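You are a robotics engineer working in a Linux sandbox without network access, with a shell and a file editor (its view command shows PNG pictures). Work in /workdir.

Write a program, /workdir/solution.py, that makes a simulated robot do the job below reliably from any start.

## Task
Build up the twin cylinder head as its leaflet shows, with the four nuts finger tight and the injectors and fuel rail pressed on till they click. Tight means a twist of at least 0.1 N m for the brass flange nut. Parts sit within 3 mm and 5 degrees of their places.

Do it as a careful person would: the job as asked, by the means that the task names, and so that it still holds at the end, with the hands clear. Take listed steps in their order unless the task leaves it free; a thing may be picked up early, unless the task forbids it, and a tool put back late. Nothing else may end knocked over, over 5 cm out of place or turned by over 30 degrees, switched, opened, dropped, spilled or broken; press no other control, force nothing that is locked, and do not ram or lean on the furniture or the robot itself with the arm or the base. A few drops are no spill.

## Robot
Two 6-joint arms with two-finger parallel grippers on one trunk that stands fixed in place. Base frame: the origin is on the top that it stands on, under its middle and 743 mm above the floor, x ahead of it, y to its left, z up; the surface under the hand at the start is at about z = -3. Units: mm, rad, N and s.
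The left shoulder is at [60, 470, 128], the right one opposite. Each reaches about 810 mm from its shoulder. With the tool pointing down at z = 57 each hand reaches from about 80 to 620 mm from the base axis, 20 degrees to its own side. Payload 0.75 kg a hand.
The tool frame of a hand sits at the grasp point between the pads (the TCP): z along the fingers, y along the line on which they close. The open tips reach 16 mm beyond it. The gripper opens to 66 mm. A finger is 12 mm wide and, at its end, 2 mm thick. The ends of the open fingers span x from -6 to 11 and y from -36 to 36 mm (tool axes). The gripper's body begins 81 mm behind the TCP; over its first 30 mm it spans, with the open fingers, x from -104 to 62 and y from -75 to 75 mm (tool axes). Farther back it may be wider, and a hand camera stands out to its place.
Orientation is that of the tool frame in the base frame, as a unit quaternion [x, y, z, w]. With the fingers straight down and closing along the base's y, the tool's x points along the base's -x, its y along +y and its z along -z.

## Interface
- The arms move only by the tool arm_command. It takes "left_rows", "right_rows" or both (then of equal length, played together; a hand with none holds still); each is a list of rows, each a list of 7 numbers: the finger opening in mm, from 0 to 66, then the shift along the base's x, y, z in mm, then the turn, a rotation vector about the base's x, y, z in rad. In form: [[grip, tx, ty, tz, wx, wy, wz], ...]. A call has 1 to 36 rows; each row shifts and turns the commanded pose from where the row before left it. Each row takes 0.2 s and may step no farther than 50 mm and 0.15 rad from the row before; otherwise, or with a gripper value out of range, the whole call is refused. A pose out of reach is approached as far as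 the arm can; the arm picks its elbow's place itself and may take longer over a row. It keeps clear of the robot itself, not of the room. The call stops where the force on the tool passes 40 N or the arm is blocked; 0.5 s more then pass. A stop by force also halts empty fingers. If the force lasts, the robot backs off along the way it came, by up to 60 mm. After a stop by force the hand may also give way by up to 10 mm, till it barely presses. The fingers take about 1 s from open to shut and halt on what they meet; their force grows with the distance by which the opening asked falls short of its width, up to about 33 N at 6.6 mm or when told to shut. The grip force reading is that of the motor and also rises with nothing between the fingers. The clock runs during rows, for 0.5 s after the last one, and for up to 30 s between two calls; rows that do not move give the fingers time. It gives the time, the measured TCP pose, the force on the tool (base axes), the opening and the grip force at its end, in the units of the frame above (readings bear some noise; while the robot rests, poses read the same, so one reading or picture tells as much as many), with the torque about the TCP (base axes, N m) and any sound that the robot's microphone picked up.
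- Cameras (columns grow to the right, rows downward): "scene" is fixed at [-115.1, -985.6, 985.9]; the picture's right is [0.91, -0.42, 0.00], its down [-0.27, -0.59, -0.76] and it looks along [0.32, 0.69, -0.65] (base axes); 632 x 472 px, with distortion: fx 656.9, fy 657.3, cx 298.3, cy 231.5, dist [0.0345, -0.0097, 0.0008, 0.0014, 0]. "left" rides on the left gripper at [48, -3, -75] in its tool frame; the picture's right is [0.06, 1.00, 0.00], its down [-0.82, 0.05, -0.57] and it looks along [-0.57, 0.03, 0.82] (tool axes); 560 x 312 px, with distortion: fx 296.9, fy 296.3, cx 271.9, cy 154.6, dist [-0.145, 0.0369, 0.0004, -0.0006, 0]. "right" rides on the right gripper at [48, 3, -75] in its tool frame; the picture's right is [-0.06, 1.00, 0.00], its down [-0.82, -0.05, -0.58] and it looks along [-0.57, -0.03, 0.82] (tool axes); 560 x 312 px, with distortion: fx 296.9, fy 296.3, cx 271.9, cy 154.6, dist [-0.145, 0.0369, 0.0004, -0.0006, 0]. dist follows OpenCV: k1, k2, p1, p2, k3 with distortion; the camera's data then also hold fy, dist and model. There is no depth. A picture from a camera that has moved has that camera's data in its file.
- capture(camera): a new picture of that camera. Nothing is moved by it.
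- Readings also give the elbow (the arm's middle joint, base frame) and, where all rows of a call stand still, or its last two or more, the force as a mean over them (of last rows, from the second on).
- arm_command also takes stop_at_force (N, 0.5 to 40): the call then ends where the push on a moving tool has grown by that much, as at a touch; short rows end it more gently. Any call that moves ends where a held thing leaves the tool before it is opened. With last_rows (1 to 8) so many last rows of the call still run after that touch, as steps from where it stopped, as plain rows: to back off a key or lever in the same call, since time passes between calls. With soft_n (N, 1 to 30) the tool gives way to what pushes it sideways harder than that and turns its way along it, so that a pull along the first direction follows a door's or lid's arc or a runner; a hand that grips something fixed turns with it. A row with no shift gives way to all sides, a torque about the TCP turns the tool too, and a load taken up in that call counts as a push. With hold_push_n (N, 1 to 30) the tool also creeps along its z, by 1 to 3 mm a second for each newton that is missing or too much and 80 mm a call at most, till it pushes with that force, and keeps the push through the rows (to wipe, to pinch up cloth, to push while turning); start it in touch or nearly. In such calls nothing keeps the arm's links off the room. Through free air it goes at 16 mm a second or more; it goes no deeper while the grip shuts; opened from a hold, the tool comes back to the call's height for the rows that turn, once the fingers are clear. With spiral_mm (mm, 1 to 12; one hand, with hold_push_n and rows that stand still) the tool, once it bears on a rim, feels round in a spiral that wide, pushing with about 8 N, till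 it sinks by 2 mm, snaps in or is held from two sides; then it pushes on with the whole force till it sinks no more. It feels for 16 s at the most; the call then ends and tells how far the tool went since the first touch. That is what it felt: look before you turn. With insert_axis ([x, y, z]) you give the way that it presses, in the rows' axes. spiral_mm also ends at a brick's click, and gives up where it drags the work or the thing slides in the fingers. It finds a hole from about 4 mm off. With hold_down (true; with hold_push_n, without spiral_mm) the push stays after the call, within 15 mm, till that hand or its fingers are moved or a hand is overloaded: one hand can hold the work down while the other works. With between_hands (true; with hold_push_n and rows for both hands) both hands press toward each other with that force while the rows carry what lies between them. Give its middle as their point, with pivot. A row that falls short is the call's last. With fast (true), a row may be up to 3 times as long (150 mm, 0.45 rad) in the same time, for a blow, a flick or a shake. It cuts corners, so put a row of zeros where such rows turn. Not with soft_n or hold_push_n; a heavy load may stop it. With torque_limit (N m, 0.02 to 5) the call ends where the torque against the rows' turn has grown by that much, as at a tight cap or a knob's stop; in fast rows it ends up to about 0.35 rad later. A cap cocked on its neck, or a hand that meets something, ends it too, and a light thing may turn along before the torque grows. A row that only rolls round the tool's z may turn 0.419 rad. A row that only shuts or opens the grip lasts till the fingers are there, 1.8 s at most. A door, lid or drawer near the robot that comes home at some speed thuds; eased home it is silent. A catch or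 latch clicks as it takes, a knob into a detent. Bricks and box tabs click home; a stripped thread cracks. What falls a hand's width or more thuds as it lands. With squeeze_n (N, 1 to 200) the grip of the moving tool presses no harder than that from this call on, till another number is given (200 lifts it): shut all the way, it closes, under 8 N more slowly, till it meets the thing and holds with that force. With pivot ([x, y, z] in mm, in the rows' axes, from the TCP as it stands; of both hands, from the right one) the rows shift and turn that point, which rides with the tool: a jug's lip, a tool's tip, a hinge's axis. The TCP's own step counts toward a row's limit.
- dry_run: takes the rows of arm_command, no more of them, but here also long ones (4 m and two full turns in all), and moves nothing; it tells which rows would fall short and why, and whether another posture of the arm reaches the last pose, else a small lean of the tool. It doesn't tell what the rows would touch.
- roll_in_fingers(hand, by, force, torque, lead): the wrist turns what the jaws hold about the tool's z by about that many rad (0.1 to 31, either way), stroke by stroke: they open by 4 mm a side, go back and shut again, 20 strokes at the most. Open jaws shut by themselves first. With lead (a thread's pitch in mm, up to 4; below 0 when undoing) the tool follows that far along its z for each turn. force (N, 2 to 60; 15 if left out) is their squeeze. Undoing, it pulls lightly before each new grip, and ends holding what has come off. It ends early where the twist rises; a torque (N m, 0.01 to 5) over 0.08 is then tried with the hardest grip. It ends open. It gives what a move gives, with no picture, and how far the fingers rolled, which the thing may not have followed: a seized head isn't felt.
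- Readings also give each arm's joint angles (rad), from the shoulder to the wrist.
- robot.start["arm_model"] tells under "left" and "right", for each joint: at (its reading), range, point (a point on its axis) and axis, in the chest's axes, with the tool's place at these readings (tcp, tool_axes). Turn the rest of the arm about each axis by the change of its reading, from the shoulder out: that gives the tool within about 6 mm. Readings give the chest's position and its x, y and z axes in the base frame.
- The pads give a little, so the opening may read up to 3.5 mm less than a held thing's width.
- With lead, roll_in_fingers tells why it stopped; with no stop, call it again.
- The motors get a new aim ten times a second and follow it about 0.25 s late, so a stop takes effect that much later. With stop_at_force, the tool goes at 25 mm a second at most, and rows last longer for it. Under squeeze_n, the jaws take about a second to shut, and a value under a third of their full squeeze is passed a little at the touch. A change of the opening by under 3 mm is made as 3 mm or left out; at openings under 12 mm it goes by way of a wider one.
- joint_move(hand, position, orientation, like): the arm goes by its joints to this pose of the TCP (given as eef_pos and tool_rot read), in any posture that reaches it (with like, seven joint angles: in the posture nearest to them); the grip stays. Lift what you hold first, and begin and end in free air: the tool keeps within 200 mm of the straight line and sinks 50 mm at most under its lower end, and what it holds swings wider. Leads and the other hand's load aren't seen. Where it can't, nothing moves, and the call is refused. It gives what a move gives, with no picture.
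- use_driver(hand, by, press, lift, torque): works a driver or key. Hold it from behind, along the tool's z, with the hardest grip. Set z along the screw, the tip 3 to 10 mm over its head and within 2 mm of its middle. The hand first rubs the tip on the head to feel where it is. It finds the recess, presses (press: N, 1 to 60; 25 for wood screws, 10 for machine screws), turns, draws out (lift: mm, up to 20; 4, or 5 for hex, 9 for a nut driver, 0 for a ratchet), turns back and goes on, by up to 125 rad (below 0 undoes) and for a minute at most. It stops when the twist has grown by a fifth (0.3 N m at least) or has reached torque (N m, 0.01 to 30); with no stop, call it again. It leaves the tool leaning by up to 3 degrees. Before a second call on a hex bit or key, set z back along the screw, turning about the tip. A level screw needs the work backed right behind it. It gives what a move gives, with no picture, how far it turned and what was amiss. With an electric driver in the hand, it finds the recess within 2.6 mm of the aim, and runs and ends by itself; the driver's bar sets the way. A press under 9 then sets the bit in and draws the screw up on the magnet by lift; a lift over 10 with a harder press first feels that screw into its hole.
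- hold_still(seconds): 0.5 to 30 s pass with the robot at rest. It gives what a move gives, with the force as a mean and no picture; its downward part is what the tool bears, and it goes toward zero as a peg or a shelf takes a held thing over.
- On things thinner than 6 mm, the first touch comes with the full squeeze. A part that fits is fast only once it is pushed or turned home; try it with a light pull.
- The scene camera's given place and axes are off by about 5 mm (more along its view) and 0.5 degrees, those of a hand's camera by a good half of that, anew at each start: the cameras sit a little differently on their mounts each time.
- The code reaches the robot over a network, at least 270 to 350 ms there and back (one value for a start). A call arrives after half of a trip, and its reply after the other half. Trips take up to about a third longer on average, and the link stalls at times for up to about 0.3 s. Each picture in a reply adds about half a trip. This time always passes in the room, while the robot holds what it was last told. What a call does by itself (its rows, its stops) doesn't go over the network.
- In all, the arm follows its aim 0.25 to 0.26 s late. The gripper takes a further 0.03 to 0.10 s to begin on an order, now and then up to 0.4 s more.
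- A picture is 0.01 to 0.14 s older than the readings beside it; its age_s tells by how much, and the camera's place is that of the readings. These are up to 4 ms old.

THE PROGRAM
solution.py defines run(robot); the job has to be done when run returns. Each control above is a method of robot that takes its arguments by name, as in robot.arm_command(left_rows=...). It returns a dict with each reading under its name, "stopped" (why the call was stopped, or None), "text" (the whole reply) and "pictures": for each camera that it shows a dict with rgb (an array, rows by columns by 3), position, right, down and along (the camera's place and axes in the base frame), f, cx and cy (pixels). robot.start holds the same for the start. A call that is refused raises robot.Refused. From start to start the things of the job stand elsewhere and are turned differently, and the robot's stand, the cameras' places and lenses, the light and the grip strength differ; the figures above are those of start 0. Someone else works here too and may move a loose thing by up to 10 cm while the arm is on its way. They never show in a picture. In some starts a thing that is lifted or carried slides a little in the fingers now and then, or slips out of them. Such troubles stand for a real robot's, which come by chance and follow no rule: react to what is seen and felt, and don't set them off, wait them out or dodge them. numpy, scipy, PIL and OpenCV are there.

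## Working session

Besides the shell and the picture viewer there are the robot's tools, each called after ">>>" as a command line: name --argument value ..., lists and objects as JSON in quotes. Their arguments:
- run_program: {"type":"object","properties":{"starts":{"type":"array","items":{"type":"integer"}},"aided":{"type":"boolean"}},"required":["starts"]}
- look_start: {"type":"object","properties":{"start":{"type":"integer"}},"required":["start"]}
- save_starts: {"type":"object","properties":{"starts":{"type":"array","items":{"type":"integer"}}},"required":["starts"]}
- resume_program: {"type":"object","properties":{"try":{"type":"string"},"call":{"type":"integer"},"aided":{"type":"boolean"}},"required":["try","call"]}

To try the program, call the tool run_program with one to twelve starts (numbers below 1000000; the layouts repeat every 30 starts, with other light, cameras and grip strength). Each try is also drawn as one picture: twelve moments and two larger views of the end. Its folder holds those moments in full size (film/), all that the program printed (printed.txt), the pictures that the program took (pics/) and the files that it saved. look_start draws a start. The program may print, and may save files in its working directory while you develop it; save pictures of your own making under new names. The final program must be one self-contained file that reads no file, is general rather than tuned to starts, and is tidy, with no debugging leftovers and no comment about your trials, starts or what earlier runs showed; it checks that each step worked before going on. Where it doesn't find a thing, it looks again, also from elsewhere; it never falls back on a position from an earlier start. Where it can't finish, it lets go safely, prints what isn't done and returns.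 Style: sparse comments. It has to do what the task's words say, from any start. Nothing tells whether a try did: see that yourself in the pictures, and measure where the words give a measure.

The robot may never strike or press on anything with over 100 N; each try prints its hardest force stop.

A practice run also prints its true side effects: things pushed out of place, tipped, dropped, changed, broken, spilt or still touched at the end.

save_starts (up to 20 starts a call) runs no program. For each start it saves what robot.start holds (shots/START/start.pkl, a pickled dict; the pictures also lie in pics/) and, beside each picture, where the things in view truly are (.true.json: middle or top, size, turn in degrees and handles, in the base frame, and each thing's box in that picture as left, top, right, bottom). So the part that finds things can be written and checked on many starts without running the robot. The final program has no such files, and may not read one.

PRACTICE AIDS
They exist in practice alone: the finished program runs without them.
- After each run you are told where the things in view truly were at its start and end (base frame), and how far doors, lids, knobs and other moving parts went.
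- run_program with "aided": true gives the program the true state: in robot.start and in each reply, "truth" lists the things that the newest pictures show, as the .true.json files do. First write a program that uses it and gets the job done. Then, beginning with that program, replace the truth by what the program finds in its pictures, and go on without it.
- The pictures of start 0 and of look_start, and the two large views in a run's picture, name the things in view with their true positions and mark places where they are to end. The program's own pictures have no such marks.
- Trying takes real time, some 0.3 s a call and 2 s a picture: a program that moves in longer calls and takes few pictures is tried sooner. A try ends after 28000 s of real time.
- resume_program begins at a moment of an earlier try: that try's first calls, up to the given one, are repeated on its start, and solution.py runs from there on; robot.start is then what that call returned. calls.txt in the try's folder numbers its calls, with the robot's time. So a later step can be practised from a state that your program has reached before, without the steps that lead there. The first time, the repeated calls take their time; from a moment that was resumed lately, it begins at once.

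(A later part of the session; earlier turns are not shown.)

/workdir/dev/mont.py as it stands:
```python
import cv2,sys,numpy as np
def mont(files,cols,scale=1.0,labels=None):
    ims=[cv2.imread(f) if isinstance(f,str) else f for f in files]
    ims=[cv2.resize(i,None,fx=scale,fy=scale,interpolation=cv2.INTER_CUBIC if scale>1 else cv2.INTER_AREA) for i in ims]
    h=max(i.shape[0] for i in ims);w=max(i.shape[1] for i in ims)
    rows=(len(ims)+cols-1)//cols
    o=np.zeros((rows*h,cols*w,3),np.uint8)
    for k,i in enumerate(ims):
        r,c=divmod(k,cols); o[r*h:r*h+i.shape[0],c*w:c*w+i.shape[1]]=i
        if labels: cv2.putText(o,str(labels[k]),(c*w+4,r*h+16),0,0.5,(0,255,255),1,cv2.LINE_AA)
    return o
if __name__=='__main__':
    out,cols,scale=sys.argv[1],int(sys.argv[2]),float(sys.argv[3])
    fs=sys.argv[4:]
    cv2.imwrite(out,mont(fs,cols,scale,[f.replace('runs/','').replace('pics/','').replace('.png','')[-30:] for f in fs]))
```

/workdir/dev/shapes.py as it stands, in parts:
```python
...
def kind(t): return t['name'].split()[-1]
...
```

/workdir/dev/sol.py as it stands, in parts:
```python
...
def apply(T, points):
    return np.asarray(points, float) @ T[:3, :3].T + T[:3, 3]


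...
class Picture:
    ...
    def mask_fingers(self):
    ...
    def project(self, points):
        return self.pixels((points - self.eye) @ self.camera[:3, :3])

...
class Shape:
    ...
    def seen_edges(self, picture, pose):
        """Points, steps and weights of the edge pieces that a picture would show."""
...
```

```bash
cd /workdir && sed -e 's/np.float64//g' runs/019_start12/dev.txt | cut -c1-200 | grep -v "^\[.*spot 0.*z .*XX" | head -70
```

```text
[98 t=191 r=156] HEAD [343.1 2.3 76.7 -0.8 102.3] pics 37 missing [0, 0, 0, 0, 0, 0]
[98 t=191 r=156] == install tappet 0
[98 t=191 r=156] plan right cost 1 grip 3 from [477.4 -18.6 7.3] SEAT
[100 t=221 r=169]  spot 0.67 [0.9 1.4 0.2] z 0.2 truth-mine [-2.3 -9.7 0.5] tilt 0 yaw 12.0
[102 t=224 r=171] SETBACK in spot : it wasn't where it had been seen
[112 t=243 r=185]  found [((0.86), [477.0, -19.0, 7.0], (-1.0)), ((0.36), [529.0, 354.0, 10.0], (-0.0)), ((0.32), [535.0, 309.0, 7.0], (-1.0)), ((0.31), [464.0, -283.0, 11.0], (0.0)), ((0.29), [462.0,
[112 t=243 r=185] seek tappet [478.6 -19.8 51.9] missing 0 [477.0 -18.9 7.4] up -1.0
[112 t=243 r=186] plan left cost 1 grip 2 from [312.7 316.4 7.3] SEAT
[115 t=254 r=191] SETBACK in spot : it wasn't where it had been seen
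[126 t=277 r=206]  found [((0.92), [240.0, 349.0, 7.0], (-1.0)), ((0.92), [396.0, 292.0, 7.0], (-1.0)), ((0.84), [477.0, -19.0, 7.0], (-1.0)), ((0.49), [531.0, 264.0, 10.0], (-0.0)), ((0.46), [537.0, 
[126 t=277 r=206] seek tappet [324.5 326.6 79.8] missing 0 [395.9 292.4 7.3] up -1.0
[126 t=277 r=208] plan left cost 1 grip 2 from [129.5 144.1 7.3] SEAT
[129 t=289 r=214]  spot 0.73 [-0.3 -0.6 -0.6] z -0.6 truth-mine [1.8 0.5 1.3] tilt 0 yaw -149.0
[131 t=292 r=216]  spot 0.53 [-0.0 0.3 0.4] z -0.2 truth-mine [1.8 0.3 0.9] tilt 0 yaw -149.0
[134 t=295 r=220]  feel 0.41 alt 0.53 gap -1.0 [-0.7 0.3 -0.2][0.5 -0.0 0.0] at [-211.0 135.5 -80.5] truth-mine [1.8 0.0 0.7] tilt 0 yaw -149.0
[138 t=308 r=233]  feel 0.65 alt 0.70 gap -1.0 [-1.2 0.0 -0.1][0.3 0.2 0.0] at [0.7 -59.6 27.3] truth-mine [-2.1 -6.3 1.4] tilt 0 yaw 5.0
[143 t=314 r=240]  feel 0.67 alt 0.72 gap -1.0 [-1.3 0.0 0.0][0.5 0.4 0.0] at [-0.2 -58.5 -3.8] truth-mine [-2.2 -6.5 1.1] tilt 0 yaw 5.0
[145 t=317 r=242]  feel 0.71 alt 0.73 gap -1.0 [-1.4 0.1 0.2][0.6 0.5 0.0] at [0.3 -58.3 -12.8] truth-mine [-1.6 -6.7 1.4] tilt 0 yaw 5.0
[149 t=322 r=247]  misfit 0.78 [-0.1 0.2 -2.0] [-0.6 -0.2 0.0] truth-mine [-2.2 -6.3 2.6] tilt 0 yaw 6.0
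[149 t=322 r=247] DONE tappet 0
[149 t=322 r=247] == install tappet 1
[149 t=322 r=248] plan left cost 1 grip 1 from [239.9 348.1 7.3] SEAT
[151 t=330 r=252]  spot 0.64 [0.6 -0.7 -0.4] z -0.5 truth-mine [5.5 -1.4 1.1] tilt 0 yaw 11.0
[153 t=332 r=254]  spot 0.63 [0.6 0.0 -0.2] z -0.7 truth-mine [4.8 -1.5 1.3] tilt 0 yaw 11.0
[157 t=338 r=257]  feel 0.46 alt 0.63 gap -1.0 [0.8 0.4 0.8][0.9 -0.4 -0.0] at [-104.8 335.7 -80.5] truth-mine [5.4 -1.4 0.7] tilt 0 yaw 11.0
[160 t=348 r=268]  feel 0.45 alt 0.51 gap -1.0 [0.5 0.1 0.9][0.6 -0.0 -0.0] at [0.0 -20.5 26.0] truth-mine [-0.0 -8.3 1.6] tilt 1 yaw 137.0
[165 t=355 r=274]  feel 0.51 alt 0.51 gap -1.0 [0.1 0.1 1.0][0.6 0.4 0.0] at [1.5 -21.5 -1.9] truth-mine [-1.4 -6.5 1.2] tilt 1 yaw 137.0
[167 t=357 r=276]  feel 0.54 alt 0.53 gap -1.0 [0.1 0.1 1.0][0.7 0.7 0.0] at [1.6 -21.0 6.8] truth-mine [-1.5 -7.0 1.3] tilt 0 yaw 137.0
[175 t=366 r=285]  feel 0.53 alt 0.53 gap -1.0 [0.1 0.1 1.0][0.6 0.8 0.0] at [-0.4 -21.1 -2.5] truth-mine [-1.5 -6.7 0.9] tilt 1 yaw 137.0
[177 t=369 r=287]  feel 0.57 alt 0.54 gap -1.0 [0.1 0.1 1.0][0.7 0.9 0.0] at [-0.4 -21.5 10.4] truth-mine [-1.5 -6.5 0.7] tilt 1 yaw 137.0
[184 t=377 r=296]  feel 0.51 alt 0.53 gap -1.0 [0.1 0.1 1.0][0.6 1.0 0.0] at [2.0 -21.9 -1.3] truth-mine [-1.8 -6.0 0.6] tilt 1 yaw 137.0
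[186 t=379 r=298]  feel 0.54 alt 0.54 gap -1.0 [0.1 0.1 1.0][0.5 1.1 0.0] at [1.6 -21.2 9.5] truth-mine [-1.5 -5.7 1.6] tilt 1 yaw 137.0
[191 t=386 r=304]  feel 0.51 alt 0.54 gap -1.0 [0.1 0.2 1.0][0.6 1.1 0.0] at [-0.2 -20.4 -3.1] truth-mine [-0.6 -6.4 0.5] tilt 1 yaw 137.0
[193 t=388 r=307]  feel 0.50 alt 0.47 gap -1.0 [0.1 0.2 1.1][0.6 1.2 0.0] at [-0.1 -20.3 -6.7] truth-mine [-0.8 -6.6 1.1] tilt 1 yaw 137.0
[197 t=394 r=311]  misfit 0.80 [0.2 0.1 -1.1] [-1.5 0.8 0.0] truth-mine [-1.3 -6.2 1.8] tilt 0 yaw 137.0
[197 t=394 r=311] DONE tappet 1
[197 t=394 r=311] == install tappet 2
[197 t=394 r=312] plan left cost 16 grip 12 from [395.9 292.4 7.3] stage [236.3 306.5 10.5]
[199 t=404 r=318]  spot 0.57 [2.4 -4.1 0.3] z 0.3 truth-mine [2.7 -2.3 0.4] tilt 0 yaw -44.0
[201 t=406 r=319] SETBACK in spot : it wasn't where it had been seen
[212 t=426 r=334]  found [((0.91), [395.0, 292.0, 7.0], (-1.0)), ((0.8), [477.0, -19.0, 7.0], (-1.0)), ((0.47), [536.0, 372.0, 7.0], (1.0)), ((0.39), [533.0, 266.0, 10.0], (-0.0)), ((0.37), [535.0, 41
[212 t=426 r=334] seek tappet [392.6 309.1 31.8] missing 0 [395.4 291.9 7.3] up -1.0
[212 t=426 r=336] plan left cost 16 grip 12 from [395.4 291.9 7.3] stage [236.3 306.5 10.5]
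[215 t=440 r=343]  spot 0.61 [2.5 -3.8 0.3] z 0.3 truth-mine [3.1 -2.1 0.3] tilt 0 yaw -44.0
[217 t=442 r=344] SETBACK in spot : it wasn't where it had been seen
[228 t=462 r=358]  found [((0.89), [396.0, 292.0, 7.0], (-1.0)), ((0.8), [477.0, -19.0, 7.0], (-1.0)), ((0.48), [538.0, 406.0, 11.0], (-0.0)), ((0.45), [536.0, 372.0, 7.0], (1.0)), ((0.43), [536.0, 31
[228 t=462 r=358] seek tappet [395.6 310.3 30.0] missing 0 [395.7 292.2 7.4] up -1.0
[228 t=462 r=360] plan left cost 16 grip 12 from [395.7 292.2 7.4] stage [236.3 306.5 10.5]
[231 t=476 r=367]  spot 0.51 [1.8 -1.4 0.4] z 0.4 truth-mine [3.5 -4.8 0.2] tilt 0 yaw -44.0
[233 t=478 r=369] SETBACK in spot : it wasn't where it had been seen
[244 t=498 r=384]  found [((0.89), [395.0, 291.0, 7.0], (-1.0)), ((0.83), [477.0, -19.0, 7.0], (-1.0)), ((0.47), [538.0, 372.0, 7.0], (1.0)), ((0.46), [538.0, 405.0, 10.0], (0.0)), ((0.41), [531.0, 26
[244 t=498 r=384] seek tappet [393.0 312.6 32.2] missing 0 [537.8 371.8 7.2] up 1.0
[244 t=498 r=384] plan right cost 23 grip 12 from [477.0 -18.9 7.4] stage [238.7 -218.5 10.5]
[246 t=506 r=389]  spot 0.70 [0.0 2.7 0.2] z 0.2 truth-mine [-1.0 -10.8 0.4] tilt 0 yaw 12.0
[248 t=508 r=390]  spot 0.54 [0.3 0.8 0.6] z 0.8 truth-mine [-1.3 -11.6 -0.2] tilt 0 yaw 12.0
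[252 t=513 r=394]  feel 0.13 alt 0.54 gap -1.3 [-0.2 0.1 -0.6][0.2 -0.4 -0.1] at [132.1 -14.8 -54.3] truth-mine [-1.2 -12.3 -0.1] tilt 0 yaw 11.0
[256 t=525 r=406]  feel 0.77 alt 0.78 gap -1.3 [-0.4 0.0 -0.7][0.1 -0.7 -0.0] at [-98.5 -217.5 -37.7] truth-mine [-6.7 -3.6 2.9] tilt 91 yaw 59.0
[261 t=535 r=412] plan right cost 5 grip 6 from [250.0 -225.0 10.5] SEAT
[263 t=541 r=416] SETBACK in spot : it wasn't where it had been seen
[267 t=548 r=419] SETBACK in install : tappet: it wasn't where it had been seen
[268 t=553 r=422] end cpu 59.57
```

```bash
cd /workdir && for s in 29 5; do echo "--- $s"; sed -e 's/np.float64//g' runs/019_start$s/dev.txt | cut -c1-190 | awk '/== install/{buf=""} {buf=buf"\n"$0} END{print buf}'; done
```

```text
--- 29

[172 t=344 r=278] == install tappet 3
[172 t=344 r=278] plan left cost 18 grip 12 from [110.7 149.4 6.8] stage [119.1 110.1 9.7]
[174 t=351 r=283]  spot 0.77 [1.5 -1.1 0.0] z -0.0 truth-mine [-3.1 -2.4 -0.8] tilt 0 yaw 179.0
[176 t=354 r=285]  spot 0.58 [0.3 -0.7 0.2] z 0.1 truth-mine [-3.5 -1.7 -1.0] tilt 0 yaw 179.0
[185 t=364 r=291]  feel 0.21 alt 0.58 gap -1.3 [-1.3 0.1 0.4][0.2 -0.0 -0.1] at [-254.7 300.1 -54.5] truth-mine [-3.6 -1.6 -1.3] tilt 0 yaw 179.0
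[189 t=376 r=303]  feel 0.55 alt 0.61 gap -1.3 [-0.9 0.2 0.5][0.2 -1.1 -0.1] at [-251.3 258.1 -36.0] truth-mine [-3.5 -3.5 1.2] tilt 90 yaw 30.0
[194 t=386 r=310] plan right cost 6 grip 6 from [125.0 100.0 9.7] SEAT
[197 t=401 r=319] SETBACK in spot : it wasn't where it had been seen
[208 t=429 r=338]  found [((0.53), [40.0, -18.0, 10.0], (-0.0)), ((0.45), [46.0, 11.0, 10.0], (0.0)), ((0.38), [120.0, 103.0, 10.0], (-0.0)), ((0.33), [185.0, 51.0, 10.0], (-0.0)), ((0.24), 
[208 t=429 r=338] seek tappet [144.7 45.0 49.7] missing 0 [40.2 -18.2 9.7] up -0.0
[208 t=429 r=338] plan right cost 97 grip 6 from [40.2 -18.2 9.7] SEAT
[211 t=444 r=345] SETBACK in spot : it wasn't where it had been seen
[222 t=466 r=361]  found [((0.48), [45.0, 11.0, 10.0], (0.0)), ((0.42), [484.0, -415.0, 10.0], (0.0)), ((0.36), [122.0, 102.0, 7.0], (-1.0)), ((0.36), [425.0, 108.0, 10.0], (-0.0)), ((0.35),
[222 t=466 r=361] seek tappet [87.9 -53.1 49.4] missing 0 [45.3 10.7 9.7] up 0.0
[222 t=466 r=361] plan right cost 87 grip 6 from [45.3 10.7 9.7] SEAT
[225 t=478 r=368] SETBACK in spot : it wasn't where it had been seen
[237 t=508 r=387]  found [((0.45), [124.0, 101.0, 10.0], (0.0)), ((0.3), [185.0, 50.0, 10.0], (0.0)), ((0.29), [333.0, 56.0, 10.0], (0.0)), ((0.21), [286.0, 65.0, 7.0], (-1.0)), ((0.21), [21
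[248 t=532 r=405]  found [((0.43), [130.0, 107.0, 10.0], (-0.0)), ((0.36), [360.0, 75.0, 10.0], (-0.0)), ((0.32), [185.0, 51.0, 10.0], (0.0)), ((0.32), [319.0, 52.0, 10.0], (-0.0)), ((0.24),
[281 t=602 r=452]  found [((0.51), [350.0, 640.0, 7.0], (-1.0)), ((0.45), [122.0, 100.0, 10.0], (-0.0)), ((0.37), [354.0, 73.0, 10.0], (-0.0)), ((0.31), [185.0, 50.0, 10.0], (0.0)), ((0.29),
[281 t=602 r=452] seek tappet [102.5 8.6 54.6] missing 0 [349.6 639.6 6.9] up -1.0
[281 t=602 r=453] plan left cost 188 grip 12 from [349.6 639.6 6.9] stage [260.1 180.9 9.7]
[283 t=614 r=459] SETBACK in spot : it wasn't where it had been seen
[287 t=621 r=462] SETBACK in install : tappet: it wasn't where it had been seen
[288 t=625 r=464] end cpu 53.42
--- 5

[176 t=336 r=271] == install tappet 3
[176 t=336 r=272] plan left cost 17 grip 12 from [141.2 111.1 11.5] stage [211.8 331.8 14.8]
[178 t=343 r=277]  spot 0.76 [-0.8 -1.6 0.2] z 0.2 truth-mine [0.7 0.6 -0.7] tilt 0 yaw 55.0
[180 t=346 r=279]  spot 0.61 [-0.4 -1.1 -0.1] z 0.0 truth-mine [1.0 1.7 -0.6] tilt 0 yaw 55.0
[185 t=352 r=283]  feel 0.24 alt 0.61 gap -1.2 [-0.1 0.0 -0.8][-0.0 0.1 0.0] at [-182.9 62.3 -54.5] truth-mine [0.7 0.7 -1.1] tilt 0 yaw 56.0
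[189 t=364 r=294]  feel 0.46 alt 0.48 gap -1.2 [-0.1 -0.0 -0.9][-0.1 0.3 0.0] at [-116.0 269.7 -40.7] truth-mine [1.5 -0.2 0.7] tilt 90 yaw 120.0
[194 t=373 r=301] plan left cost 5 grip 6 from [200.0 325.0 14.8] SEAT
[196 t=379 r=305] SETBACK in spot : it wasn't where it had been seen
[206 t=396 r=318]  found [((0.43), [203.0, 320.0, 15.0], (0.0)), ((0.34), [44.0, -7.0, 12.0], (-1.0)), ((0.32), [499.0, -6.0, 15.0], (-0.0)), ((0.28), [252.0, 279.0, 12.0], (-1.0)), ((0.27),
[217 t=424 r=338]  found [((0.4), [196.0, 324.0, 15.0], (-0.0)), ((0.32), [484.0, 92.0, 15.0], (0.0)), ((0.29), [493.0, 171.0, 15.0], (0.0)), ((0.27), [387.0, -163.0, 12.0], (-1.0)), ((0.26)
[250 t=489 r=383]  found [((0.4), [196.0, 324.0, 15.0], (-0.0)), ((0.35), [507.0, 265.0, 15.0], (-0.0)), ((0.29), [496.0, 173.0, 15.0], (-0.0)), ((0.26), [481.0, 137.0, 15.0], (0.0)), ((0.25
[250 t=489 r=383] seek tappet [155.6 287.8 54.5] missing 0 [506.8 264.5 14.8] up -0.0
[250 t=489 r=384] plan left cost 134 grip 11 from [506.8 264.5 14.8] stage [388.2 343.2 14.8]
[252 t=501 r=390] SETBACK in spot : it wasn't where it had been seen
[262 t=519 r=403]  found [((0.46), [463.0, 282.0, 15.0], (-0.0)), ((0.35), [480.0, 90.0, 15.0], (-0.0)), ((0.33), [507.0, 265.0, 15.0], (0.0)), ((0.33), [480.0, -27.0, 12.0], (-1.0)), ((0.29
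[262 t=519 r=403] seek tappet [522.5 297.3 74.5] missing 0 [462.7 282.1 14.9] up -0.0
[262 t=519 r=404] plan left cost 16 grip 10 from [462.7 282.1 14.9] stage [475.0 336.4 14.8]
[265 t=534 r=412] SETBACK in spot : it wasn't where it had been seen
[276 t=557 r=428]  found [((0.36), [507.0, 258.0, 15.0], (-0.0)), ((0.32), [479.0, 131.0, 15.0], (0.0)), ((0.31), [199.0, 328.0, 15.0], (-0.0)), ((0.29), [496.0, 164.0, 15.0], (0.0)), ((0.27
[286 t=582 r=447]  found [((0.4), [435.0, 591.0, 12.0], (-1.0)), ((0.36), [507.0, 258.0, 15.0], (-0.0)), ((0.36), [201.0, 327.0, 15.0], (-0.0)), ((0.29), [495.0, 173.0, 15.0], (-0.0)), ((0.2
[319 t=650 r=491]  found [((0.53), [485.0, -19.0, 15.0], (-0.0)), ((0.44), [204.0, 322.0, 15.0], (0.0)), ((0.4), [435.0, 591.0, 12.0], (-1.0)), ((0.36), [507.0, 258.0, 15.0], (-0.0)), ((0.29
[319 t=650 r=491] seek tappet [460.9 284.6 80.9] missing 0 [434.7 590.7 11.6] up -1.0
[319 t=650 r=492] plan left cost 157 grip 13 from [434.7 590.7 11.6] stage [206.8 336.8 14.8]
[322 t=663 r=499] SETBACK in spot : it wasn't where it had been seen
[326 t=670 r=502] SETBACK in install : tappet: it wasn't where it had been seen
[327 t=673 r=504] end cpu 63.69
```

```bash
cd /workdir && cat src/d_shape.py src/f_find.py
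```

```text
# ---------------------------------------------------------------- shapes, and fitting them to pictures

def lathe(*profile, sides=24):
    """Corners of a body of revolution about z, from (radius, height) pairs."""
    return np.vstack([ring(radius, sides, z) for radius, z in profile])


class Shape:
    """Convex solids and rims of holes, sampled along their edges and over their faces."""

    def __init__(self, size, solids, rims=(), spacing=2.0):
        hulls = [ConvexHull(points * size) for points, _ in solids]
        self.planes = [np.unique(h.equations.round(4), axis=0) for h in hulls]
        self.solids = [h.points[h.vertices] for h in hulls]
        self.corners = np.vstack(self.solids)
        self.middle = (self.corners.min(0) + self.corners.max(0)) / 2
        self.radius = norm(self.corners - self.middle).max()
        edges, tones, faces, random = [], [], [], np.random.default_rng(0)
        for number, (hull, (_, tone)) in enumerate(zip(hulls, solids)):
            normals, own = hull.equations[:, :3], []
            for i, k in itertools.product(range(len(normals)), range(3)):
                other = hull.neighbors[i, k]
                if i < other and normals[i] @ normals[other] < 0.9999:
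                    a, b = hull.points[np.delete(hull.simplices[i], k)]
                    count = int(norm(b - a) / spacing) + 1
                    own += [(a + (b - a) * (n + .5) / count, (b - a) / count, normals[i], normals[other])
                            for n in range(count)]
            own = np.array(own)
            edges.append(own[self.outside(own[:, 0], number)])
            tones += [tone] * len(edges[-1])
            a, b, c = hull.points[hull.simplices].transpose(1, 0, 2)
            area = np.cumsum(norm(np.cross(b - a, c - a)) / 2)
            which = np.searchsorted(area, np.arange(0, area[-1], 2 * spacing ** 2))
            points = np.einsum("nk,knd->nd", random.dirichlet([1, 1, 1], len(which)), np.array([a, b, c])[:, which])
            faces.append(np.c_[points, normals[which], np.full(len(which), tone)][self.outside(points, number)])
        faces = np.vstack(faces)
        for T, radius in rims:
            points = apply(T, ring(radius, 20)) * size
            normal = np.tile(T[:3, 2], (20, 1))
            edges.append(np.stack([points, (np.roll(points, -1, 0) - np.roll(points, 1, 0)) / 2, normal, normal], 1))
            tones += [DARK] * 20
            if radius < 10:
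                faces = faces[norm(faces[:, :3] - T[:3, 3] * size) > radius * size]
        self.edges, self.tones, self.faces = np.vstack(edges), np.array(tones), faces
        bend = (self.edges[:, 2] * self.edges[:, 3]).sum(1)
        self.sharp = (bend < 0.6) | (bend > 0.9999)

    def outside(self, points, number):
        return np.all([(points @ p[:, :3].T + p[:, 3]).max(1) > (0.02 if n != number else -1)
                       for n, p in enumerate(self.planes)], axis=0)

    def heights(self, pose, xy):
        """Height of the shape's top over each spot."""
        top = np.full(len(xy), -np.inf)
        for planes in self.planes:
            planes = planes @ inv(pose)
            z, upper = -(xy @ planes[:, :2].T + planes[:, 3]) / (planes[:, 2] + 1e-9), planes[:, 2] > -1e-9
            high = z[:, upper].min(1)
            top = np.where(high > z[:, ~upper].max(1), np.maximum(top, high), top)
        return top

    def unhidden(self, points, eye):
        free = np.ones(len(points), bool)
        for planes in self.planes:
            near = points @ planes[:, :3].T + planes[:, 3] + 0.1
            rate = (eye - points) @ planes[:, :3].T
            crossing = -near / (rate + 1e-9)
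            free &= np.where(rate < 0, crossing, 0).max(1) > np.where(rate < 0, 1, crossing).min(1)
        return free

    def seen_edges(self, picture, pose):
        """Points, steps and weights of the edge pieces that a picture would show."""
        eye = apply(inv(pose), picture.eye)
        views = unit(eye - self.edges[:, :1])
        facing = (self.edges[:, 2:] * views).sum(2)
        front = facing > 0
        lit = (front & ((2 * facing[..., None] * self.edges[:, 2:] - views) @ pose[2, :3] > 0.2)).any(1)
        shown = np.flatnonzero((front[:, 0] != front[:, 1]) | (front[:, 0] & self.sharp))
        shown = shown[self.unhidden(self.edges[shown, 0], eye)]
        return self.edges[shown, 0], self.edges[shown, 1], np.where(lit | (self.tones != STEEL), 1, 0.3)[shown]

    def seen_faces(self, picture, pose):
        """Points, tones and weights of the surface; metal shows its tone only where it mirrors the lights."""
        eye = apply(inv(pose), picture.eye)
        points, normals, tones = self.faces[:, :3], self.faces[:, 3:6], self.faces[:, 6].astype(int)
        views = unit(eye - points)
        facing = (views * normals).sum(1)
        lit = (2 * facing[:, None] * normals - views) @ pose[2, :3] > 0.3
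        weights = facing * np.where(lit, 1, np.array([0.02, 0.3, 0.3, 1, 1])[tones]) * np.where(tones == DARK, 0.4, 1)
        shown = np.flatnonzero(facing > 0.3)
        shown = shown[self.unhidden(points[shown], eye)]
        return points[shown], tones[shown], weights[shown]


def trace(picture, pose, points, steps):
    """Pixels, normals and lengths of edge pieces."""
    uv = picture.project(apply(pose, points))
    along = picture.project(apply(pose, points + 0.1 * steps)) - uv
    return uv, unit(along)[:, ::-1] * [1, -1], 10 * norm(along)


def agreement(shape, picture, pose, shifts=np.zeros((1, 3)), slack=1, most=400):
    """How well a picture shows the shape at each shifted pose (0 to 1), and what share of it is in view."""
    points, steps, worth = shape.seen_edges(picture, pose)
    _, normals, lengths = trace(picture, pose, points, steps)
    ways = np.round(np.arctan2(normals[:, 1], normals[:, 0]) * WAYS / np.pi).astype(int) % WAYS
    faces, tones, weights = shape.seen_faces(picture, pose)
    maps, shares = evidence(picture, slack), []
    height, width = picture.clear.shape
    for spots, layers, weight in (faces, WAYS + tones, weights), (points, ways, worth * lengths):
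        some = np.searchsorted(np.cumsum(weight), (np.arange(most) + 0.5) * weight.sum() / most)
        some, weight = np.unique(some[some < len(spots)], return_counts=True)
        spots = apply(pose, spots[some])
        uv = picture.project(spots)
        slope = np.stack([picture.project(spots + e) - uv for e in np.eye(3)], -1).astype(np.float32)
        u, v = ((uv[:, i, None] + 0.5 + slope[:, i] @ shifts.T).astype(np.int32) for i in (0, 1))
        cells = np.clip(v, 0, height - 1) * width + np.clip(u, 0, width - 1)
        in_view = weight @ picture.clear.ravel()[cells] / most
        shares.append(weight @ maps.ravel()[cells + layers[some, None] * height * width] / 255 / most
                      / np.maximum(in_view, 0.3))
    return shares[1] * (0.25 + 0.75 * shares[0]), in_view


def edge_offsets(picture, uv, normals, reach):
    """Distance and contrast of the likeliest edge along each normal."""
    offsets = np.arange(-reach - 1, reach + 1.01, 0.5)
    at = uv[:, None] + normals[:, None] * offsets[:, None]
    side = (normals[:, ::-1] * [1, -1])[:, None]
    values = sum(sample(picture.smooth, at + s * side) for s in (-1, 0, 1)) / 3
    slope = norm(values[:, 2:] - values[:, :-2]) / (values.mean((1, 2))[:, None] + 40)
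    offsets = offsets[1:-1]
    peak = np.pad((slope[:, 1:-1] >= slope[:, :-2]) & (slope[:, 1:-1] > slope[:, 2:]), ((0, 0), (1, 1)))
    peak &= sample(picture.clear, at[:, 1:-1]) > 0.99
    merit = peak * slope / (slope + 0.15) * np.exp(-(offsets / reach) ** 2)
    rows, best = np.arange(len(uv)), np.clip(merit.argmax(1), 1, len(offsets) - 2)
    a, b, c = (slope[rows, best + i] for i in (-1, 0, 1))
    return offsets[best] + 0.25 * np.clip((c - a) / (2 * b - a - c + 1e-9), -1, 1), b * peak[rows, best]


def refine(shape, pictures, pose, spread, axes=np.eye(3), reaches=(5, 4, 3, 2, 2)):
    """Move a pose till the shape's edges lie on the pictures'; spread is what may be off, in the given axes."""
    freedom = np.kron(np.eye(2), axes) * spread
    total = np.zeros(6)
    for reach in reaches:
        middle = apply(pose, shape.middle)
        rows, misses, weights = [], [], []
        for picture in pictures:
            points, steps, worth = shape.seen_edges(picture, pose)
            uv, normals, lengths = trace(picture, pose, points, steps)
            miss, contrast = edge_offsets(picture, uv, normals, reach)
            points = apply(pose, points)
            slope = np.stack([((picture.project(points + 0.01 * e) - uv) * normals).sum(1) for e in np.eye(3)], 1) * 100
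            rows.append(np.c_[slope, np.cross(points - middle, slope)] @ freedom)
            misses.append(miss)
            weight = worth * lengths * np.minimum(contrast / 0.15, 1) ** 2
            weights.append(weight / (10 + weight.sum() / 20))
        rows, misses, weights = np.vstack(rows), np.concatenate(misses), np.concatenate(weights)
        step = np.zeros(6)
        for width in (0.8 * reach, 0.5 * reach, 0.35 * reach):
            weighted = rows.T * weights / (1 + ((misses - rows @ step) / width) ** 2) ** 2
            step = np.linalg.solve(weighted @ rows + np.eye(6), weighted @ misses - total)
        total += step
        step = freedom @ step
        pose = shift(*(middle + step[:3])) @ spin(step[3:]) @ shift(*-middle) @ pose
    return pose


def search(shape, picture, poses, reach, axes=np.eye(3)[:2], keep=1):
    """The likeliest of these poses, each shifted along two axes by up to reach."""
    scale = picture.focal[0] / norm(apply(poses[0], shape.middle) - picture.eye)
    slack = int(np.clip(max(shape.radius / 25, reach / 12) * scale + 0.5, 1, 3))
    pace = 1.2 * slack / scale
    shifts = grid(*[pace * np.arange(-int(reach / pace), int(reach / pace) + 1)] * 2) @ axes
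    shifts = shifts[norm(shifts) <= reach]
    found = []
    for pose in poses:
        scores = agreement(shape, picture, pose, shifts, slack, 120)[0] * (1 - 0.05 * (norm(shifts) / reach) ** 2)
        found.append((scores.max(), shift(*shifts[scores.argmax()]) @ pose))
    return [pose for _, pose in sorted(found, key=lambda f: -f[0])[:keep]]


# ---------------------------------------------------------------- finding parts

ROOM_LOW, ROOM_HIGH, CELL = np.array([-60.0, -760.0]), np.array([840.0, 760.0]), 2.0


def mosaic(pictures, tone, z):
    """Plan of a tone at the level z, mostly from the steepest views of each spot."""
    xs, ys = (np.arange(a + 1.5 * CELL, b, 4 * CELL) for a, b in zip(ROOM_LOW, ROOM_HIGH))
    points = grid(xs, ys, [z]).reshape(len(xs), len(ys), 3)
    total, count = 0.0, 1e-3
    for picture in pictures:
        coarse = np.dstack([picture.project(points), unit(picture.eye - points)[..., 2] ** 4])
        u, v, weight = cv2.split(cv2.resize(coarse.astype(np.float32), None, fx=4, fy=4))
        total = total + weight * cv2.remap(picture.tones[tone], u, v, cv2.INTER_LINEAR) / 255
        count = count + weight * cv2.remap(picture.clear, u, v, cv2.INTER_NEAREST)
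    return total / count


def grow(image, mm):
    cells = 2 * int(round(mm / CELL)) + 1
    return cv2.dilate(image, cv2.getStructuringElement(cv2.MORPH_ELLIPSE, (cells, cells)))


def footprint(points, half):
    patch = np.zeros((2 * half + 1,) * 2, np.float32)
    patch[tuple((points[:, :2] / CELL + half).round().astype(int).T)] = 1
    return cv2.morphologyEx(patch, cv2.MORPH_CLOSE, np.ones((5, 5)))


def likeness(shape, picture, pose):
    return agreement(shape, picture, pose)[0][0]


def locate(kind, picture, poses, reach, spread=None, axes=None, across=(0, 1)):
    """Likeness and pose of the best fit near any of these poses."""
    fits = []
    for pose in search(kind.shape, picture, poses, reach, (np.eye(3) if axes is None else axes).T[list(across)], 2):
        for _ in range(2):
            pose = refine(kind.shape, [picture], pose, kind.lying if spread is None else spread,
                          kind.level_axes(pose) if axes is None else axes)
        fits.append((likeness(kind.shape, picture, pose), pose))
    return max(fits, key=lambda fit: fit[0])


class Survey:
    """Pictures of the bench, and what can be found in them."""

    def __init__(self, head, pictures):
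        self.head, self.pictures, self.casting = head, pictures, head_shape(head.size)
        self.bare = (mosaic(pictures, MAT, head.bench) > 0.3).astype(np.uint8)
        self.on_mat = np.uint8(cv2.blur(self.bare.astype(np.float32), (45, 45)) > 0.08)
        outline = (apply(head.pose, self.casting.corners)[:, 1::-1] - ROOM_LOW[::-1]) / CELL
        cv2.fillConvexPoly(self.on_mat, cv2.convexHull(outline.astype(np.int32)), 0)

    def guesses(self, kind, rest, level, count):
        """Places and turns at which a patch of the part's tone has its outline."""
        faces = kind.shape.faces
        upward = faces[:, 3:6] @ rest[2, :3] > (0.6 if kind.tone == STEEL else 0.1)
        top = apply(rest, faces[upward & (faces[:, 6] == kind.tone), :3])
        plan = mosaic(self.pictures, kind.tone, level + top[:, 2].mean())
        half, steps = int((kind.shape.radius + 14) / CELL), int(kind.shape.radius / 2) + 1
        best, yaws = np.zeros_like(plan), np.zeros_like(plan)
        for yaw in np.arange(steps) * 2 * np.pi / steps:
            body = footprint(apply(turn(2, yaw) @ rest, faces[:, :3]), half)
            window = grow(body, kind.surround) / grow(body, kind.surround).sum()
            patch = cv2.blur(footprint(apply(turn(2, yaw), top), half), (3, 3))
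            patch -= (patch * window).sum()
            spread = cv2.filter2D(plan ** 2, -1, window) - cv2.filter2D(plan, -1, window) ** 2
            response = cv2.filter2D(plan, -1, patch * window) / np.sqrt((spread + 0.01) * (patch ** 2 * window).sum())
            response *= 1 - cv2.filter2D(self.bare, cv2.CV_32F, body / body.sum())
            yaws[response > best] = yaw
            best = np.maximum(best, response)
        peaks = np.argwhere((best >= grow(best, 8 + kind.shape.radius / 10)) & (best > 0.15) & (self.on_mat > 0))
        peaks = peaks[np.argsort(-best[tuple(peaks.T)])[:count]]
        return [shift(*(ROOM_LOW + CELL * peak), level) @ turn(2, yaws[tuple(peak)]) for peak in peaks]

    def witnesses(self, shape, pose, count=3):
        """The pictures with the fullest, nearest and steepest view of a shape."""
        points = apply(pose, shape.faces[::len(shape.faces) // 30 + 1, :3])
        middle, back, merits = points.mean(0), inv(self.head.pose), []
        for picture in self.pictures:
            seen = picture.sees(points)
            if seen.any():
                seen &= self.casting.unhidden(apply(back, points + 2 * EZ), apply(back, picture.eye))
            merits.append(seen.mean() ** 4 * (picture.eye[2] - middle[2]) ** 2 / norm(picture.eye - middle) ** 3)
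        return [self.pictures[i] for i in np.argsort(merits)[::-1][:count] if merits[i] > 0.3 * max(merits)]

    def find(self, kind, rests):
        """Likeness and pose of all that looks like this sort of part, the best first."""
        found, shape = [], kind.shape
        yaws = (np.array([[0], [np.pi]]) + np.array([-1, 0, 1]) * 5 / shape.radius).ravel()
        for rest in rests:
            for guess in self.guesses(kind, rest, self.head.bench, 8):
                fits = [locate(kind, view, [guess @ turn(2, yaw) @ rest for yaw in yaws], max(10, shape.radius / 2.3))
                        for view in self.witnesses(shape, guess @ rest)]
                fits.sort(key=lambda fit: -fit[0])
                if fits:
                    found.append((np.mean([score for score, _ in fits[:2]]), fits[0][1]))
        distinct = []
        for score, pose in sorted(found, key=lambda fit: -fit[0]):
            if all(norm(apply(pose, shape.middle) - apply(other, shape.middle)) > 14 for _, other in distinct):
                distinct.append((score, pose))
        return distinct
```

```bash
cd /workdir && sed -n 1,140p src/b_pic.py; cat dev/sh.py dev/shapes.py
```

```text
# ---------------------------------------------------------------- pictures

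STEEL, DARK, BRASS, GREEN, RED, MAT = range(6)
WAYS = 8


def camera_pose(data):
    T = shift(*data["position"])
    T[:3, :3] = Rotation.from_matrix(np.array([data["right"], data["down"], data["along"]]).T).as_matrix()
    return T


def finger_sections(gap):
    """Corners of one finger (on the +y side) in sections from its tip to its root."""
    sections = [(TIP_Z, -2.5, 8.5, 0.0, 1.0), (-20, -13, 19, 1.5, 13), (-48, -23, 27, 3, 22),
                (-58, -26, 33, 4, 25), (-68, -28, 35, 5, 25), (-80, -25, 25, 5, 25)]
    return np.array([grid([x0, x1], [gap / 2 + y0, gap / 2 + y1], [z]) for z, x0, x1, y0, y1 in sections])


def sample(image, uv):
    flat = np.asarray(uv, np.float32).reshape(-1, 1, 2)
    parts = [cv2.remap(image, flat[i:i + 30000], None, cv2.INTER_LINEAR) for i in range(0, len(flat), 30000)]
    return np.concatenate(parts).reshape(np.shape(uv)[:-1] + image.shape[2:])


def ramp(values, start, end):
    return np.clip((values - start) / (end - start), 0, 1)


class Picture:
    def __init__(self, data, kin=None, gap=OPEN):
        self.rgb = np.asarray(data["rgb"], np.uint8)
        self.focal = np.array([data["f"], data.get("fy", data["f"])])
        self.centre = np.array([data["cx"], data["cy"]])
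        self.dist = np.array(data.get("dist", np.zeros(5)), float)
        self.kin, self.gap = kin, gap
        self.camera, self.tool = camera_pose(data), None
        self.marks = []
        self.clear = np.ones(self.rgb.shape[:2], np.uint8)
        if kin:
            self.q = kin.read_joints(self.camera @ inv(kin.mount))
            self.slack = np.zeros(6)
            self.update()
            self.mask_fingers()

    def update(self):
        self.tool, self.camera = self.kin.true_poses(self.q + self.slack)

    def mask_fingers(self):
        self.clear[:] = 0
        self.clear[1:-1, 1:-1] = 1
        corners = finger_sections(self.gap)[:5]
        fine = np.concatenate([np.linspace(a, b, 4) for a, b in zip(corners, corners[1:])])
        for side in (1, -1):
            uv = self.project(apply(self.tool, fine * [1, side, 1]))
            for a, b in zip(uv, uv[1:]):
                cv2.fillConvexPoly(self.clear, cv2.convexHull(np.vstack([a, b]).round().astype(np.int32)), 0)
        self.clear = cv2.erode(self.clear, np.ones((3, 3)))

    @property
    @functools.lru_cache(4)
    def smooth(self):
        return cv2.GaussianBlur(self.rgb.astype(np.float32), (0, 0), 0.7)

    @property
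    @functools.lru_cache(2)
    def grey(self):
        return self.smooth.mean(2)

    @property
    @functools.lru_cache(64)
    def tones(self):
        """Maps (0 to 255) of each tone, judged by how the colour differs from the mat's."""
        r, g, b = np.log((self.smooth + 10) / (self.kin.mat + 10)).transpose(2, 0, 1)
        warm, cold = cv2.blur(r - g, (3, 3)), cv2.blur(b - g, (3, 3))
        even = cv2.morphologyEx(cv2.blur(g, (2, 2)), cv2.MORPH_GRADIENT, np.ones((3, 3))) < 0.2
        mat = even & (abs(warm + 0.05) < 0.17) & (abs(cold) < 0.1) & (warm + cold < 0.17) & (abs(g + 0.25) < 0.65)
        maps = [ramp(r, 0.15, 0.45) * ramp(b - g, -0.15, 0) * ramp(r - g, 0.6, 0.45) * ramp(r - g, -0.15, -0.05),
                ramp(g, 0, -0.4) * ramp(r - g, 0.6, 0.45),
                ramp(r - b, 0.15, 0.35) * ramp(b - g, -0.02, -0.12) * ramp(r - g, 0.75, 0.6) * ramp(r - g, -0.05, 0.05),
                ramp(g - np.maximum(r, b), 0.05, 0.2) * ramp(g, -0.5, -0.2),
                ramp(r - g, 0.35, 0.6),
                cv2.morphologyEx(mat * self.clear, cv2.MORPH_OPEN, np.ones((7, 7)))]
        return (255 * np.array(maps)).astype(np.uint8) * self.clear

    @property
    def eye(self):
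        return self.camera[:3, 3]

    def pixels(self, local):
        x = local[..., :2] / np.maximum(local[..., 2:], 1e-3)
        r2 = np.minimum((x * x).sum(-1, keepdims=True), 2.5)
        k1, k2, p1, p2, k3 = self.dist
        skew = np.array([p2, p1])
        x = np.clip(x, -9, 9)
        x = x * (1 + r2 * (k1 + r2 * (k2 + r2 * k3)) + 2 * (x @ skew)[..., None]) + r2 * skew
        return x * self.focal + self.centre

    def project(self, points):
        return self.pixels((points - self.eye) @ self.camera[:3, :3])

    def rays(self, uv):
        x = ((np.asarray(uv, float) - self.centre) / self.focal).reshape(-1, 1, 2)
        x = cv2.undistortPointsIter(x, np.eye(3), self.dist, None, None, (cv2.TERM_CRITERIA_COUNT, 12, 0))[:, 0]
        return (np.c_[x, np.ones(len(x))] @ self.camera[:3, :3].T).reshape(np.shape(uv)[:-1] + (3,))

    def hit(self, uv, z):
        """Where the rays through these pixels meet the level z."""
        rays = self.rays(uv)
        return self.eye + rays * (z - self.eye[2]) / np.minimum(rays[..., 2:], -1e-3)

    def sees(self, points):
        return sample(self.clear, self.project(points)) > 0.99

    def dark_spots(self):
        """Pixel outlines of the round dark spots on light ground."""
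        ground = cv2.morphologyEx(self.grey, cv2.MORPH_CLOSE, cv2.getStructuringElement(cv2.MORPH_ELLIPSE, (31, 31)))
        dark = ((self.grey < 0.62 * ground) & (ground > 50)).astype(np.uint8)
        spots = []
        for outline in cv2.findContours(dark, cv2.RETR_LIST, cv2.CHAIN_APPROX_NONE)[0]:
            area = cv2.contourArea(outline)
            if len(outline) >= 8 and 6 < area < 900:
                _, (a, b), _ = cv2.fitEllipse(outline)
                if area > 0.85 * np.pi * a * b / 4 and b < 3 * a:
                    spots.append(outline[:, 0].astype(float))
        return spots

    def hole_centre(self, T, radius, start=None):
        """Exact pixel of a dark disc's middle that should lie at pose T, or None if it isn't wholly seen."""
        middle = self.project(T[:3, 3])
        circle = ring(1, 24)
        spokes = self.project(apply(T, circle * radius)) - middle
        if norm(spokes).min() < 1.8:
            return None
        uv = middle if start is None else start
        reach = np.linspace(0.45, 1.55, 34)
        basis = circle + EZ
        for _ in range(4):
            at = uv + spokes[:, None] * reach[:, None]
            values = sample(self.grey, at)
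import sys,pickle,cv2,glob; sys.path.insert(0,'/workdir/dev')
from mont import mont
run=glob.glob('/workdir/runs/'+sys.argv[1])[0]; cols=int(sys.argv[2]); sc=float(sys.argv[3]); L=pickle.load(open(run+'/log.pkl','rb'))
ids=[]
for a in sys.argv[4:]:
    if '-' in a: x,y=map(int,a.split('-')); ids+=range(x,min(y+1,len(L)))
    else: ids.append(int(a))
S=[(f"{i} {L[i][3].get('tag','')}",cv2.imdecode(p['rgb'],1)) for i in ids for p in L[i][2]['pictures'].values()]
cv2.imwrite('/workdir/v/a.jpg',mont([s[1] for s in S],cols,sc,[s[0] for s in S]))
from off import *
ALONG=turn(1,np.pi/2)
def tappet(k,r=16.1,h=26.1,c=.8,s=12.7):
    return Shape(k,[(lathe((r,0),(r,h-c/2)),STEEL)],[(shift(z=h),s)],2.5)
def nut(k,f=8.5,fh=1.8,r=7.5,h=13,b=4):
    return Shape(k,[(lathe((f,0),(f,fh)),BRASS),(lathe((r,fh),(r,h),sides=6),BRASS)],[(shift(z=h),b),(DOWN,b)],1.2)
def cap(k,r=9.1,d=23,h=19.1,b=4.4,e=23.2):
    end=lathe((r,0),(r,h))
    return Shape(k,[(np.vstack([end+d*EX,end-d*EX]),STEEL)],[(shift(x,0,h),b) for x in(-e,e)],2.5)
def injector(k,r=10.6,z0=13.5,z1=43,z2=51.5,r2=8.75,s=6.6,L=66.3,c0=35,c1=47,cx=19,cy=5.5):
    return Shape(k,[(lathe((r-1,z0),(r,z0+2),(r,z1),(r2,z2)),GREEN),(lathe((s-1.2,0),(s,2),(s,L-2),(s-1.2,L)),STEEL),(grid([5,cx],[-cy,cy],[c0,c1]),DARK)],[],2.5)
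def rail(k,L=63,w=8,h=8,c=2.5,cr=11,cz=-20,ct=-4,d=40,br=6.5,bl=70.3):
    return Shape(k,[(np.vstack([grid([-L,L],[-w,w],[c-h,h-c]),grid([-L,L],[c-w,w-c],[-h,h])]),RED),(apply(ALONG,lathe((br,-bl),(br,bl),sides=6)),BRASS)]+[(lathe((cr,cz),(cr,ct))+x*EX,RED) for x in(-d,d)],[(shift(x,0,cz)@DOWN,7.3) for x in(-d,d)],3.5)
def camshaft(k,r=10.45,b=15.6,n=6.15,nd=16.4,w=6.85,a1=50,a2=-52,a3=85,a4=-80,x1=59.3,x2=21,j=12.3,g0=-140,g1=-125.3,gr=30.8,c0=-108.5,c1=-104.4,c2=-84.1,c3=-80,cr=15.65,e0=83,e1=108.1,e2=116):
    rod=lambda r,a,b:apply(ALONG,lathe((r,a),(r,b)))
    S=[(rod(r,g1,e2),DARK),(rod(gr,g0,g1),DARK),(rod(cr,c0,c1),STEEL),(rod(j,c1,c2),STEEL),(rod(cr,c2,c3),STEEL),(rod(j,e0,e1),STEEL)]
    for x,a in zip((-x1,-x2,x2,x1),(a1,a2,a3,a4)): S.append((apply(turn(0,-np.radians(a)),np.vstack([rod(b,x-w,x+w),rod(n,x-w,x+w)+nd*EZ])),STEEL))
    return Shape(k,S,[],4)
def frame(x,z,p):
    T=shift(*p); T[:3,:3]=np.array([x,np.cross(z,x),z]).T; return T
def true_pose(t,k,bench):
    n=t['name']; y=np.radians(t['yaw']); c=np.r_[t['centre'][:2],bench]
    if 'tappet' in n or 'nut' in n: return shift(*c)@turn(2,y)
    if 'cap' in n: return shift(*c)@turn(2,y+np.pi/2)
    if 'injector' in n:
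        u=turn(2,y-np.pi/2)[:3,0]; return frame(np.cross(EZ,u),u,c+10.6*k*EZ)@shift(-4.3*k,0,-33.15*k)
    if 'rail' in n: return shift(*c)@shift(z=9*k)@turn(2,y)@turn(0,np.radians(97))@shift(z=6*k)
    return shift(*t['centre'])@turn(2,y)@turn(1,.08 if t['centre'][2]-bench<32*k else 0)@shift(17*k)
def draw(p,shape,poses,size=400,pad=12):
    uv=p.project(apply(poses[-1],shape.corners)); lo=np.clip(uv.min(0)-pad,0,[550,300]).astype(int); hi=np.clip(uv.max(0)+pad,lo+8,[560,312]).astype(int)
    sc=size/max(hi-lo); im=cv2.resize(np.ascontiguousarray(p.rgb[lo[1]:hi[1],lo[0]:hi[0],::-1]),None,fx=sc,fy=sc,interpolation=cv2.INTER_CUBIC); im=(255*(im/255)**.7).astype(np.uint8)
    for T,col in zip(poses[::-1],[(255,255,0),(255,0,255)]):
        for u in (p.project(apply(T,shape.seen_edges(p,T)[0]))-lo+.5)*sc-.5: cv2.circle(im,tuple(np.clip(u,-999,9999).round().astype(int).tolist()),1 if size>250 else 0,col,-1)
    return im
MAKE=dict(tappet=tappet,nut=nut,cap=cap,injector=injector,rail=rail,camshaft=camshaft)
def kind(t): return t['name'].split()[-1]
def samples():
    if not os.path.exists('/tmp/samples.pkl'):
        out=[]
        for s in range(30):
            arms,head,pics,truth=quick(s)
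            for p in pics:
                if p.tag in('far','near'):
                    t=p.info['thing']; c=[x for x in p.truth if x['name']==t['name'] and norm(np.subtract(x['centre'],t['centre']))<4]
                    if c: out.append((s,p,c[0],head.size,head.bench-.5))
        pickle.dump(out,open('/tmp/samples.pkl','wb'))
    return pickle.load(open('/tmp/samples.pkl','rb'))
```

```bash
cd /workdir && cat dev/off.py && cat > dev/rp.py <<'EOF'
# replay helpers for full runs: pics(run) -> {call: Picture with .info}
import sys,glob,pickle; sys.path.insert(0,'/workdir/dev')
from sol import *
from mont import mont
np.set_printoptions(precision=2,suppress=True,linewidth=200)
class K: pass
_kinds={}
def kind_of(name,size):
    key=(name,round(size,3))
    if key not in _kinds: _kinds[key]=globals()[name](size)
    return _kinds[key]
def load(run): return pickle.load(open(glob.glob('/workdir/runs/'+run)[0]+'/log.pkl','rb'))
def pic(L,i):
    name,args,r,info=L[i]; d=dict(r['pictures'][args['camera']]); d['rgb']=cv2.imdecode(d['rgb'],1)[...,::-1]
    p=Picture(d); p.kin=K(); p.kin.mat=info['mat']; p.camera,p.tool,p.gap=info['camera'],info['tool'],info['gap']; p.mask_fingers(); p.info=info; p.truth=r.get('truth')
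    if 'kind' in info: p.kind=kind_of(info['kind'],info['size']); p.pose=info['pose']
    return p
def draw(p,shape,poses,size=400,pad=25):
    uv=p.project(apply(poses[-1],shape.corners)); lo=np.clip(uv.min(0)-pad,0,[550,300]).astype(int); hi=np.clip(uv.max(0)+pad,lo+8,[560,312]).astype(int)
    sc=size/max(hi-lo); im=cv2.resize(np.ascontiguousarray(p.rgb[lo[1]:hi[1],lo[0]:hi[0],::-1]),None,fx=sc,fy=sc,interpolation=cv2.INTER_CUBIC); im=(255*(im/255)**.7).astype(np.uint8)
    for T,col in zip(poses[::-1],[(255,255,0),(255,0,255)]):
        for u in (p.project(apply(T,shape.seen_edges(p,T)[0]))-lo+.5)*sc-.5: cv2.circle(im,tuple(np.clip(u,-999,9999).round().astype(int).tolist()),1 if size>250 else 0,col,-1)
    return im
if __name__=='__main__':
    cols,size=int(sys.argv[1]),int(sys.argv[2]); ims,names=[],[]
    for a in sys.argv[3:]:
        if '_' in a: L=load(a); continue
        p=pic(L,int(a)); names.append(a+' '+p.info['tag'])
        ims.append(draw(p,p.kind.shape,[p.pose],size) if 'kind' in p.info else cv2.resize((255*(p.rgb[...,::-1]/255)**.7).astype(np.uint8),None,fx=size/560,fy=size/560,interpolation=cv2.INTER_AREA))
    cv2.imwrite('/workdir/v/a.jpg',mont(ims,cols,1,names))
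EOF
cat dev/mont.py; python3 dev/rp.py 4 330 019_start12 100 102 199 201 252 256 263 131 019_start5 196 019_start29 197 019_start2 268 243
```

```text
import sys,glob,pickle,os; sys.path.insert(0,'/workdir/dev')
from sol import *
from mont import mont
np.set_printoptions(precision=2,suppress=True,linewidth=200)
def runof(s): return sorted(glob.glob(f'/workdir/runs/01[3-6]_start{s}'))[-1]
def unpack(p): return {**p,'rgb':cv2.imdecode(p['rgb'],1)[...,::-1]}
class Fake: pass
def replay(run,calibrate=True):
    run=runof(run) if isinstance(run,int) else '/workdir/runs/'+run
    L=pickle.load(open(run+'/log.pkl','rb')); r=Fake(); r.start=dict(L[0][2]); r.start['pictures']={c:unpack(p) for c,p in r.start['pictures'].items()}
    arms={h:Arm(r,h) for h in SIDE}; pics=[]; truth=[]
    for i,(n,k,rep,tag) in enumerate(L):
        if 'left_finger_gap' in rep: st=rep
        for c,p in rep['pictures'].items():
            if c in arms:
                P=Picture(unpack(p),arms[c].kin,st[c+'_finger_gap']); P.i=i; P.hand=c; P.tag=tag.get('tag','start' if i==0 else ''); P.info=tag; P.truth=rep.get('truth'); pics.append(P)
        if i<84:
          for t in rep.get('truth') or []:
            if not any(o['name']==t['name'] and norm(np.subtract(o['centre'],t['centre']))<4 for o in truth): truth.append(t)
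    head=Head()
    if calibrate:
      for h,a in arms.items():
        own=[p for p in pics if p.hand==h]; sv=[p for p in own if p.tag in('start','survey')]
        head.tips[a.kin]=(sv[0],finger_tips(sv))
        for p in sv: head.observe(p,True)
        head.adjust(4)
        for p in own:
            if p.tag=='cal': head.observe(p,True)
        head.adjust(3)
        for p in own:
            if p.tag in('start','survey','cal'): head.observe(p)
        head.adjust(3)
      for p in pics: p.update(); p.mask_fingers()
    return arms,head,pics,truth
def quick(s):
    arms,head,pics,truth=replay(s,False); c=pickle.load(open(f'/workdir/cache/{s}.pkl','rb')); head.state=c['state']
    for h,a in arms.items(): a.kin.error=c['err'][h]
    for p in pics: p.slack=c['slack'][p.i,p.hand]; p.update(); p.mask_fingers()
    G=grid(np.arange(100,520,15),np.arange(-500,320,15),[head.bench])
    for h,a in arms.items(): a.kin.mat=np.median(np.vstack([sample(p.rgb,p.project(G))[p.sees(G)] for p in pics if p.hand==h and p.tag=='survey']),0).astype(np.float32)
    return arms,head,pics,truth
def ortho(p,T,w,h,ppm,ticks=10):
    g=grid((np.arange(int(h*ppm))[::-1]+.5)/ppm-h/2,(np.arange(int(w*ppm))+.5)/ppm-w/2,[0])[:,[1,0,2]]
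    uv=p.project(apply(T,g)).astype(np.float32).reshape(int(h*ppm),int(w*ppm),2)
    im=cv2.remap(np.ascontiguousarray(p.rgb[...,::-1]),uv,None,cv2.INTER_CUBIC)
    im=(255*(im/255)**.75).astype(np.uint8)
    if ticks:
        for x in range(-int(w/2/ticks)*ticks,int(w/2)+1,ticks):
            for y in range(-int(h/2/ticks)*ticks,int(h/2)+1,ticks): cv2.circle(im,(int((x+w/2)*ppm),int((h/2-y)*ppm)),2 if x%50==0 and y==0 else 1,(255,255,0),-1)
    return im
import cv2,sys,numpy as np
def mont(files,cols,scale=1.0,labels=None):
    ims=[cv2.imread(f) if isinstance(f,str) else f for f in files]
    ims=[cv2.resize(i,None,fx=scale,fy=scale,interpolation=cv2.INTER_CUBIC if scale>1 else cv2.INTER_AREA) for i in ims]
    h=max(i.shape[0] for i in ims);w=max(i.shape[1] for i in ims)
    rows=(len(ims)+cols-1)//cols
    o=np.zeros((rows*h,cols*w,3),np.uint8)
    for k,i in enumerate(ims):
        r,c=divmod(k,cols); o[r*h:r*h+i.shape[0],c*w:c*w+i.shape[1]]=i
        if labels: cv2.putText(o,str(labels[k]),(c*w+4,r*h+16),0,0.5,(0,255,255),1,cv2.LINE_AA)
    return o
if __name__=='__main__':
    out,cols,scale=sys.argv[1],int(sys.argv[2]),float(sys.argv[3])
    fs=sys.argv[4:]
    cv2.imwrite(out,mont(fs,cols,scale,[f.replace('runs/','').replace('pics/','').replace('.png','')[-30:] for f in fs]))
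```

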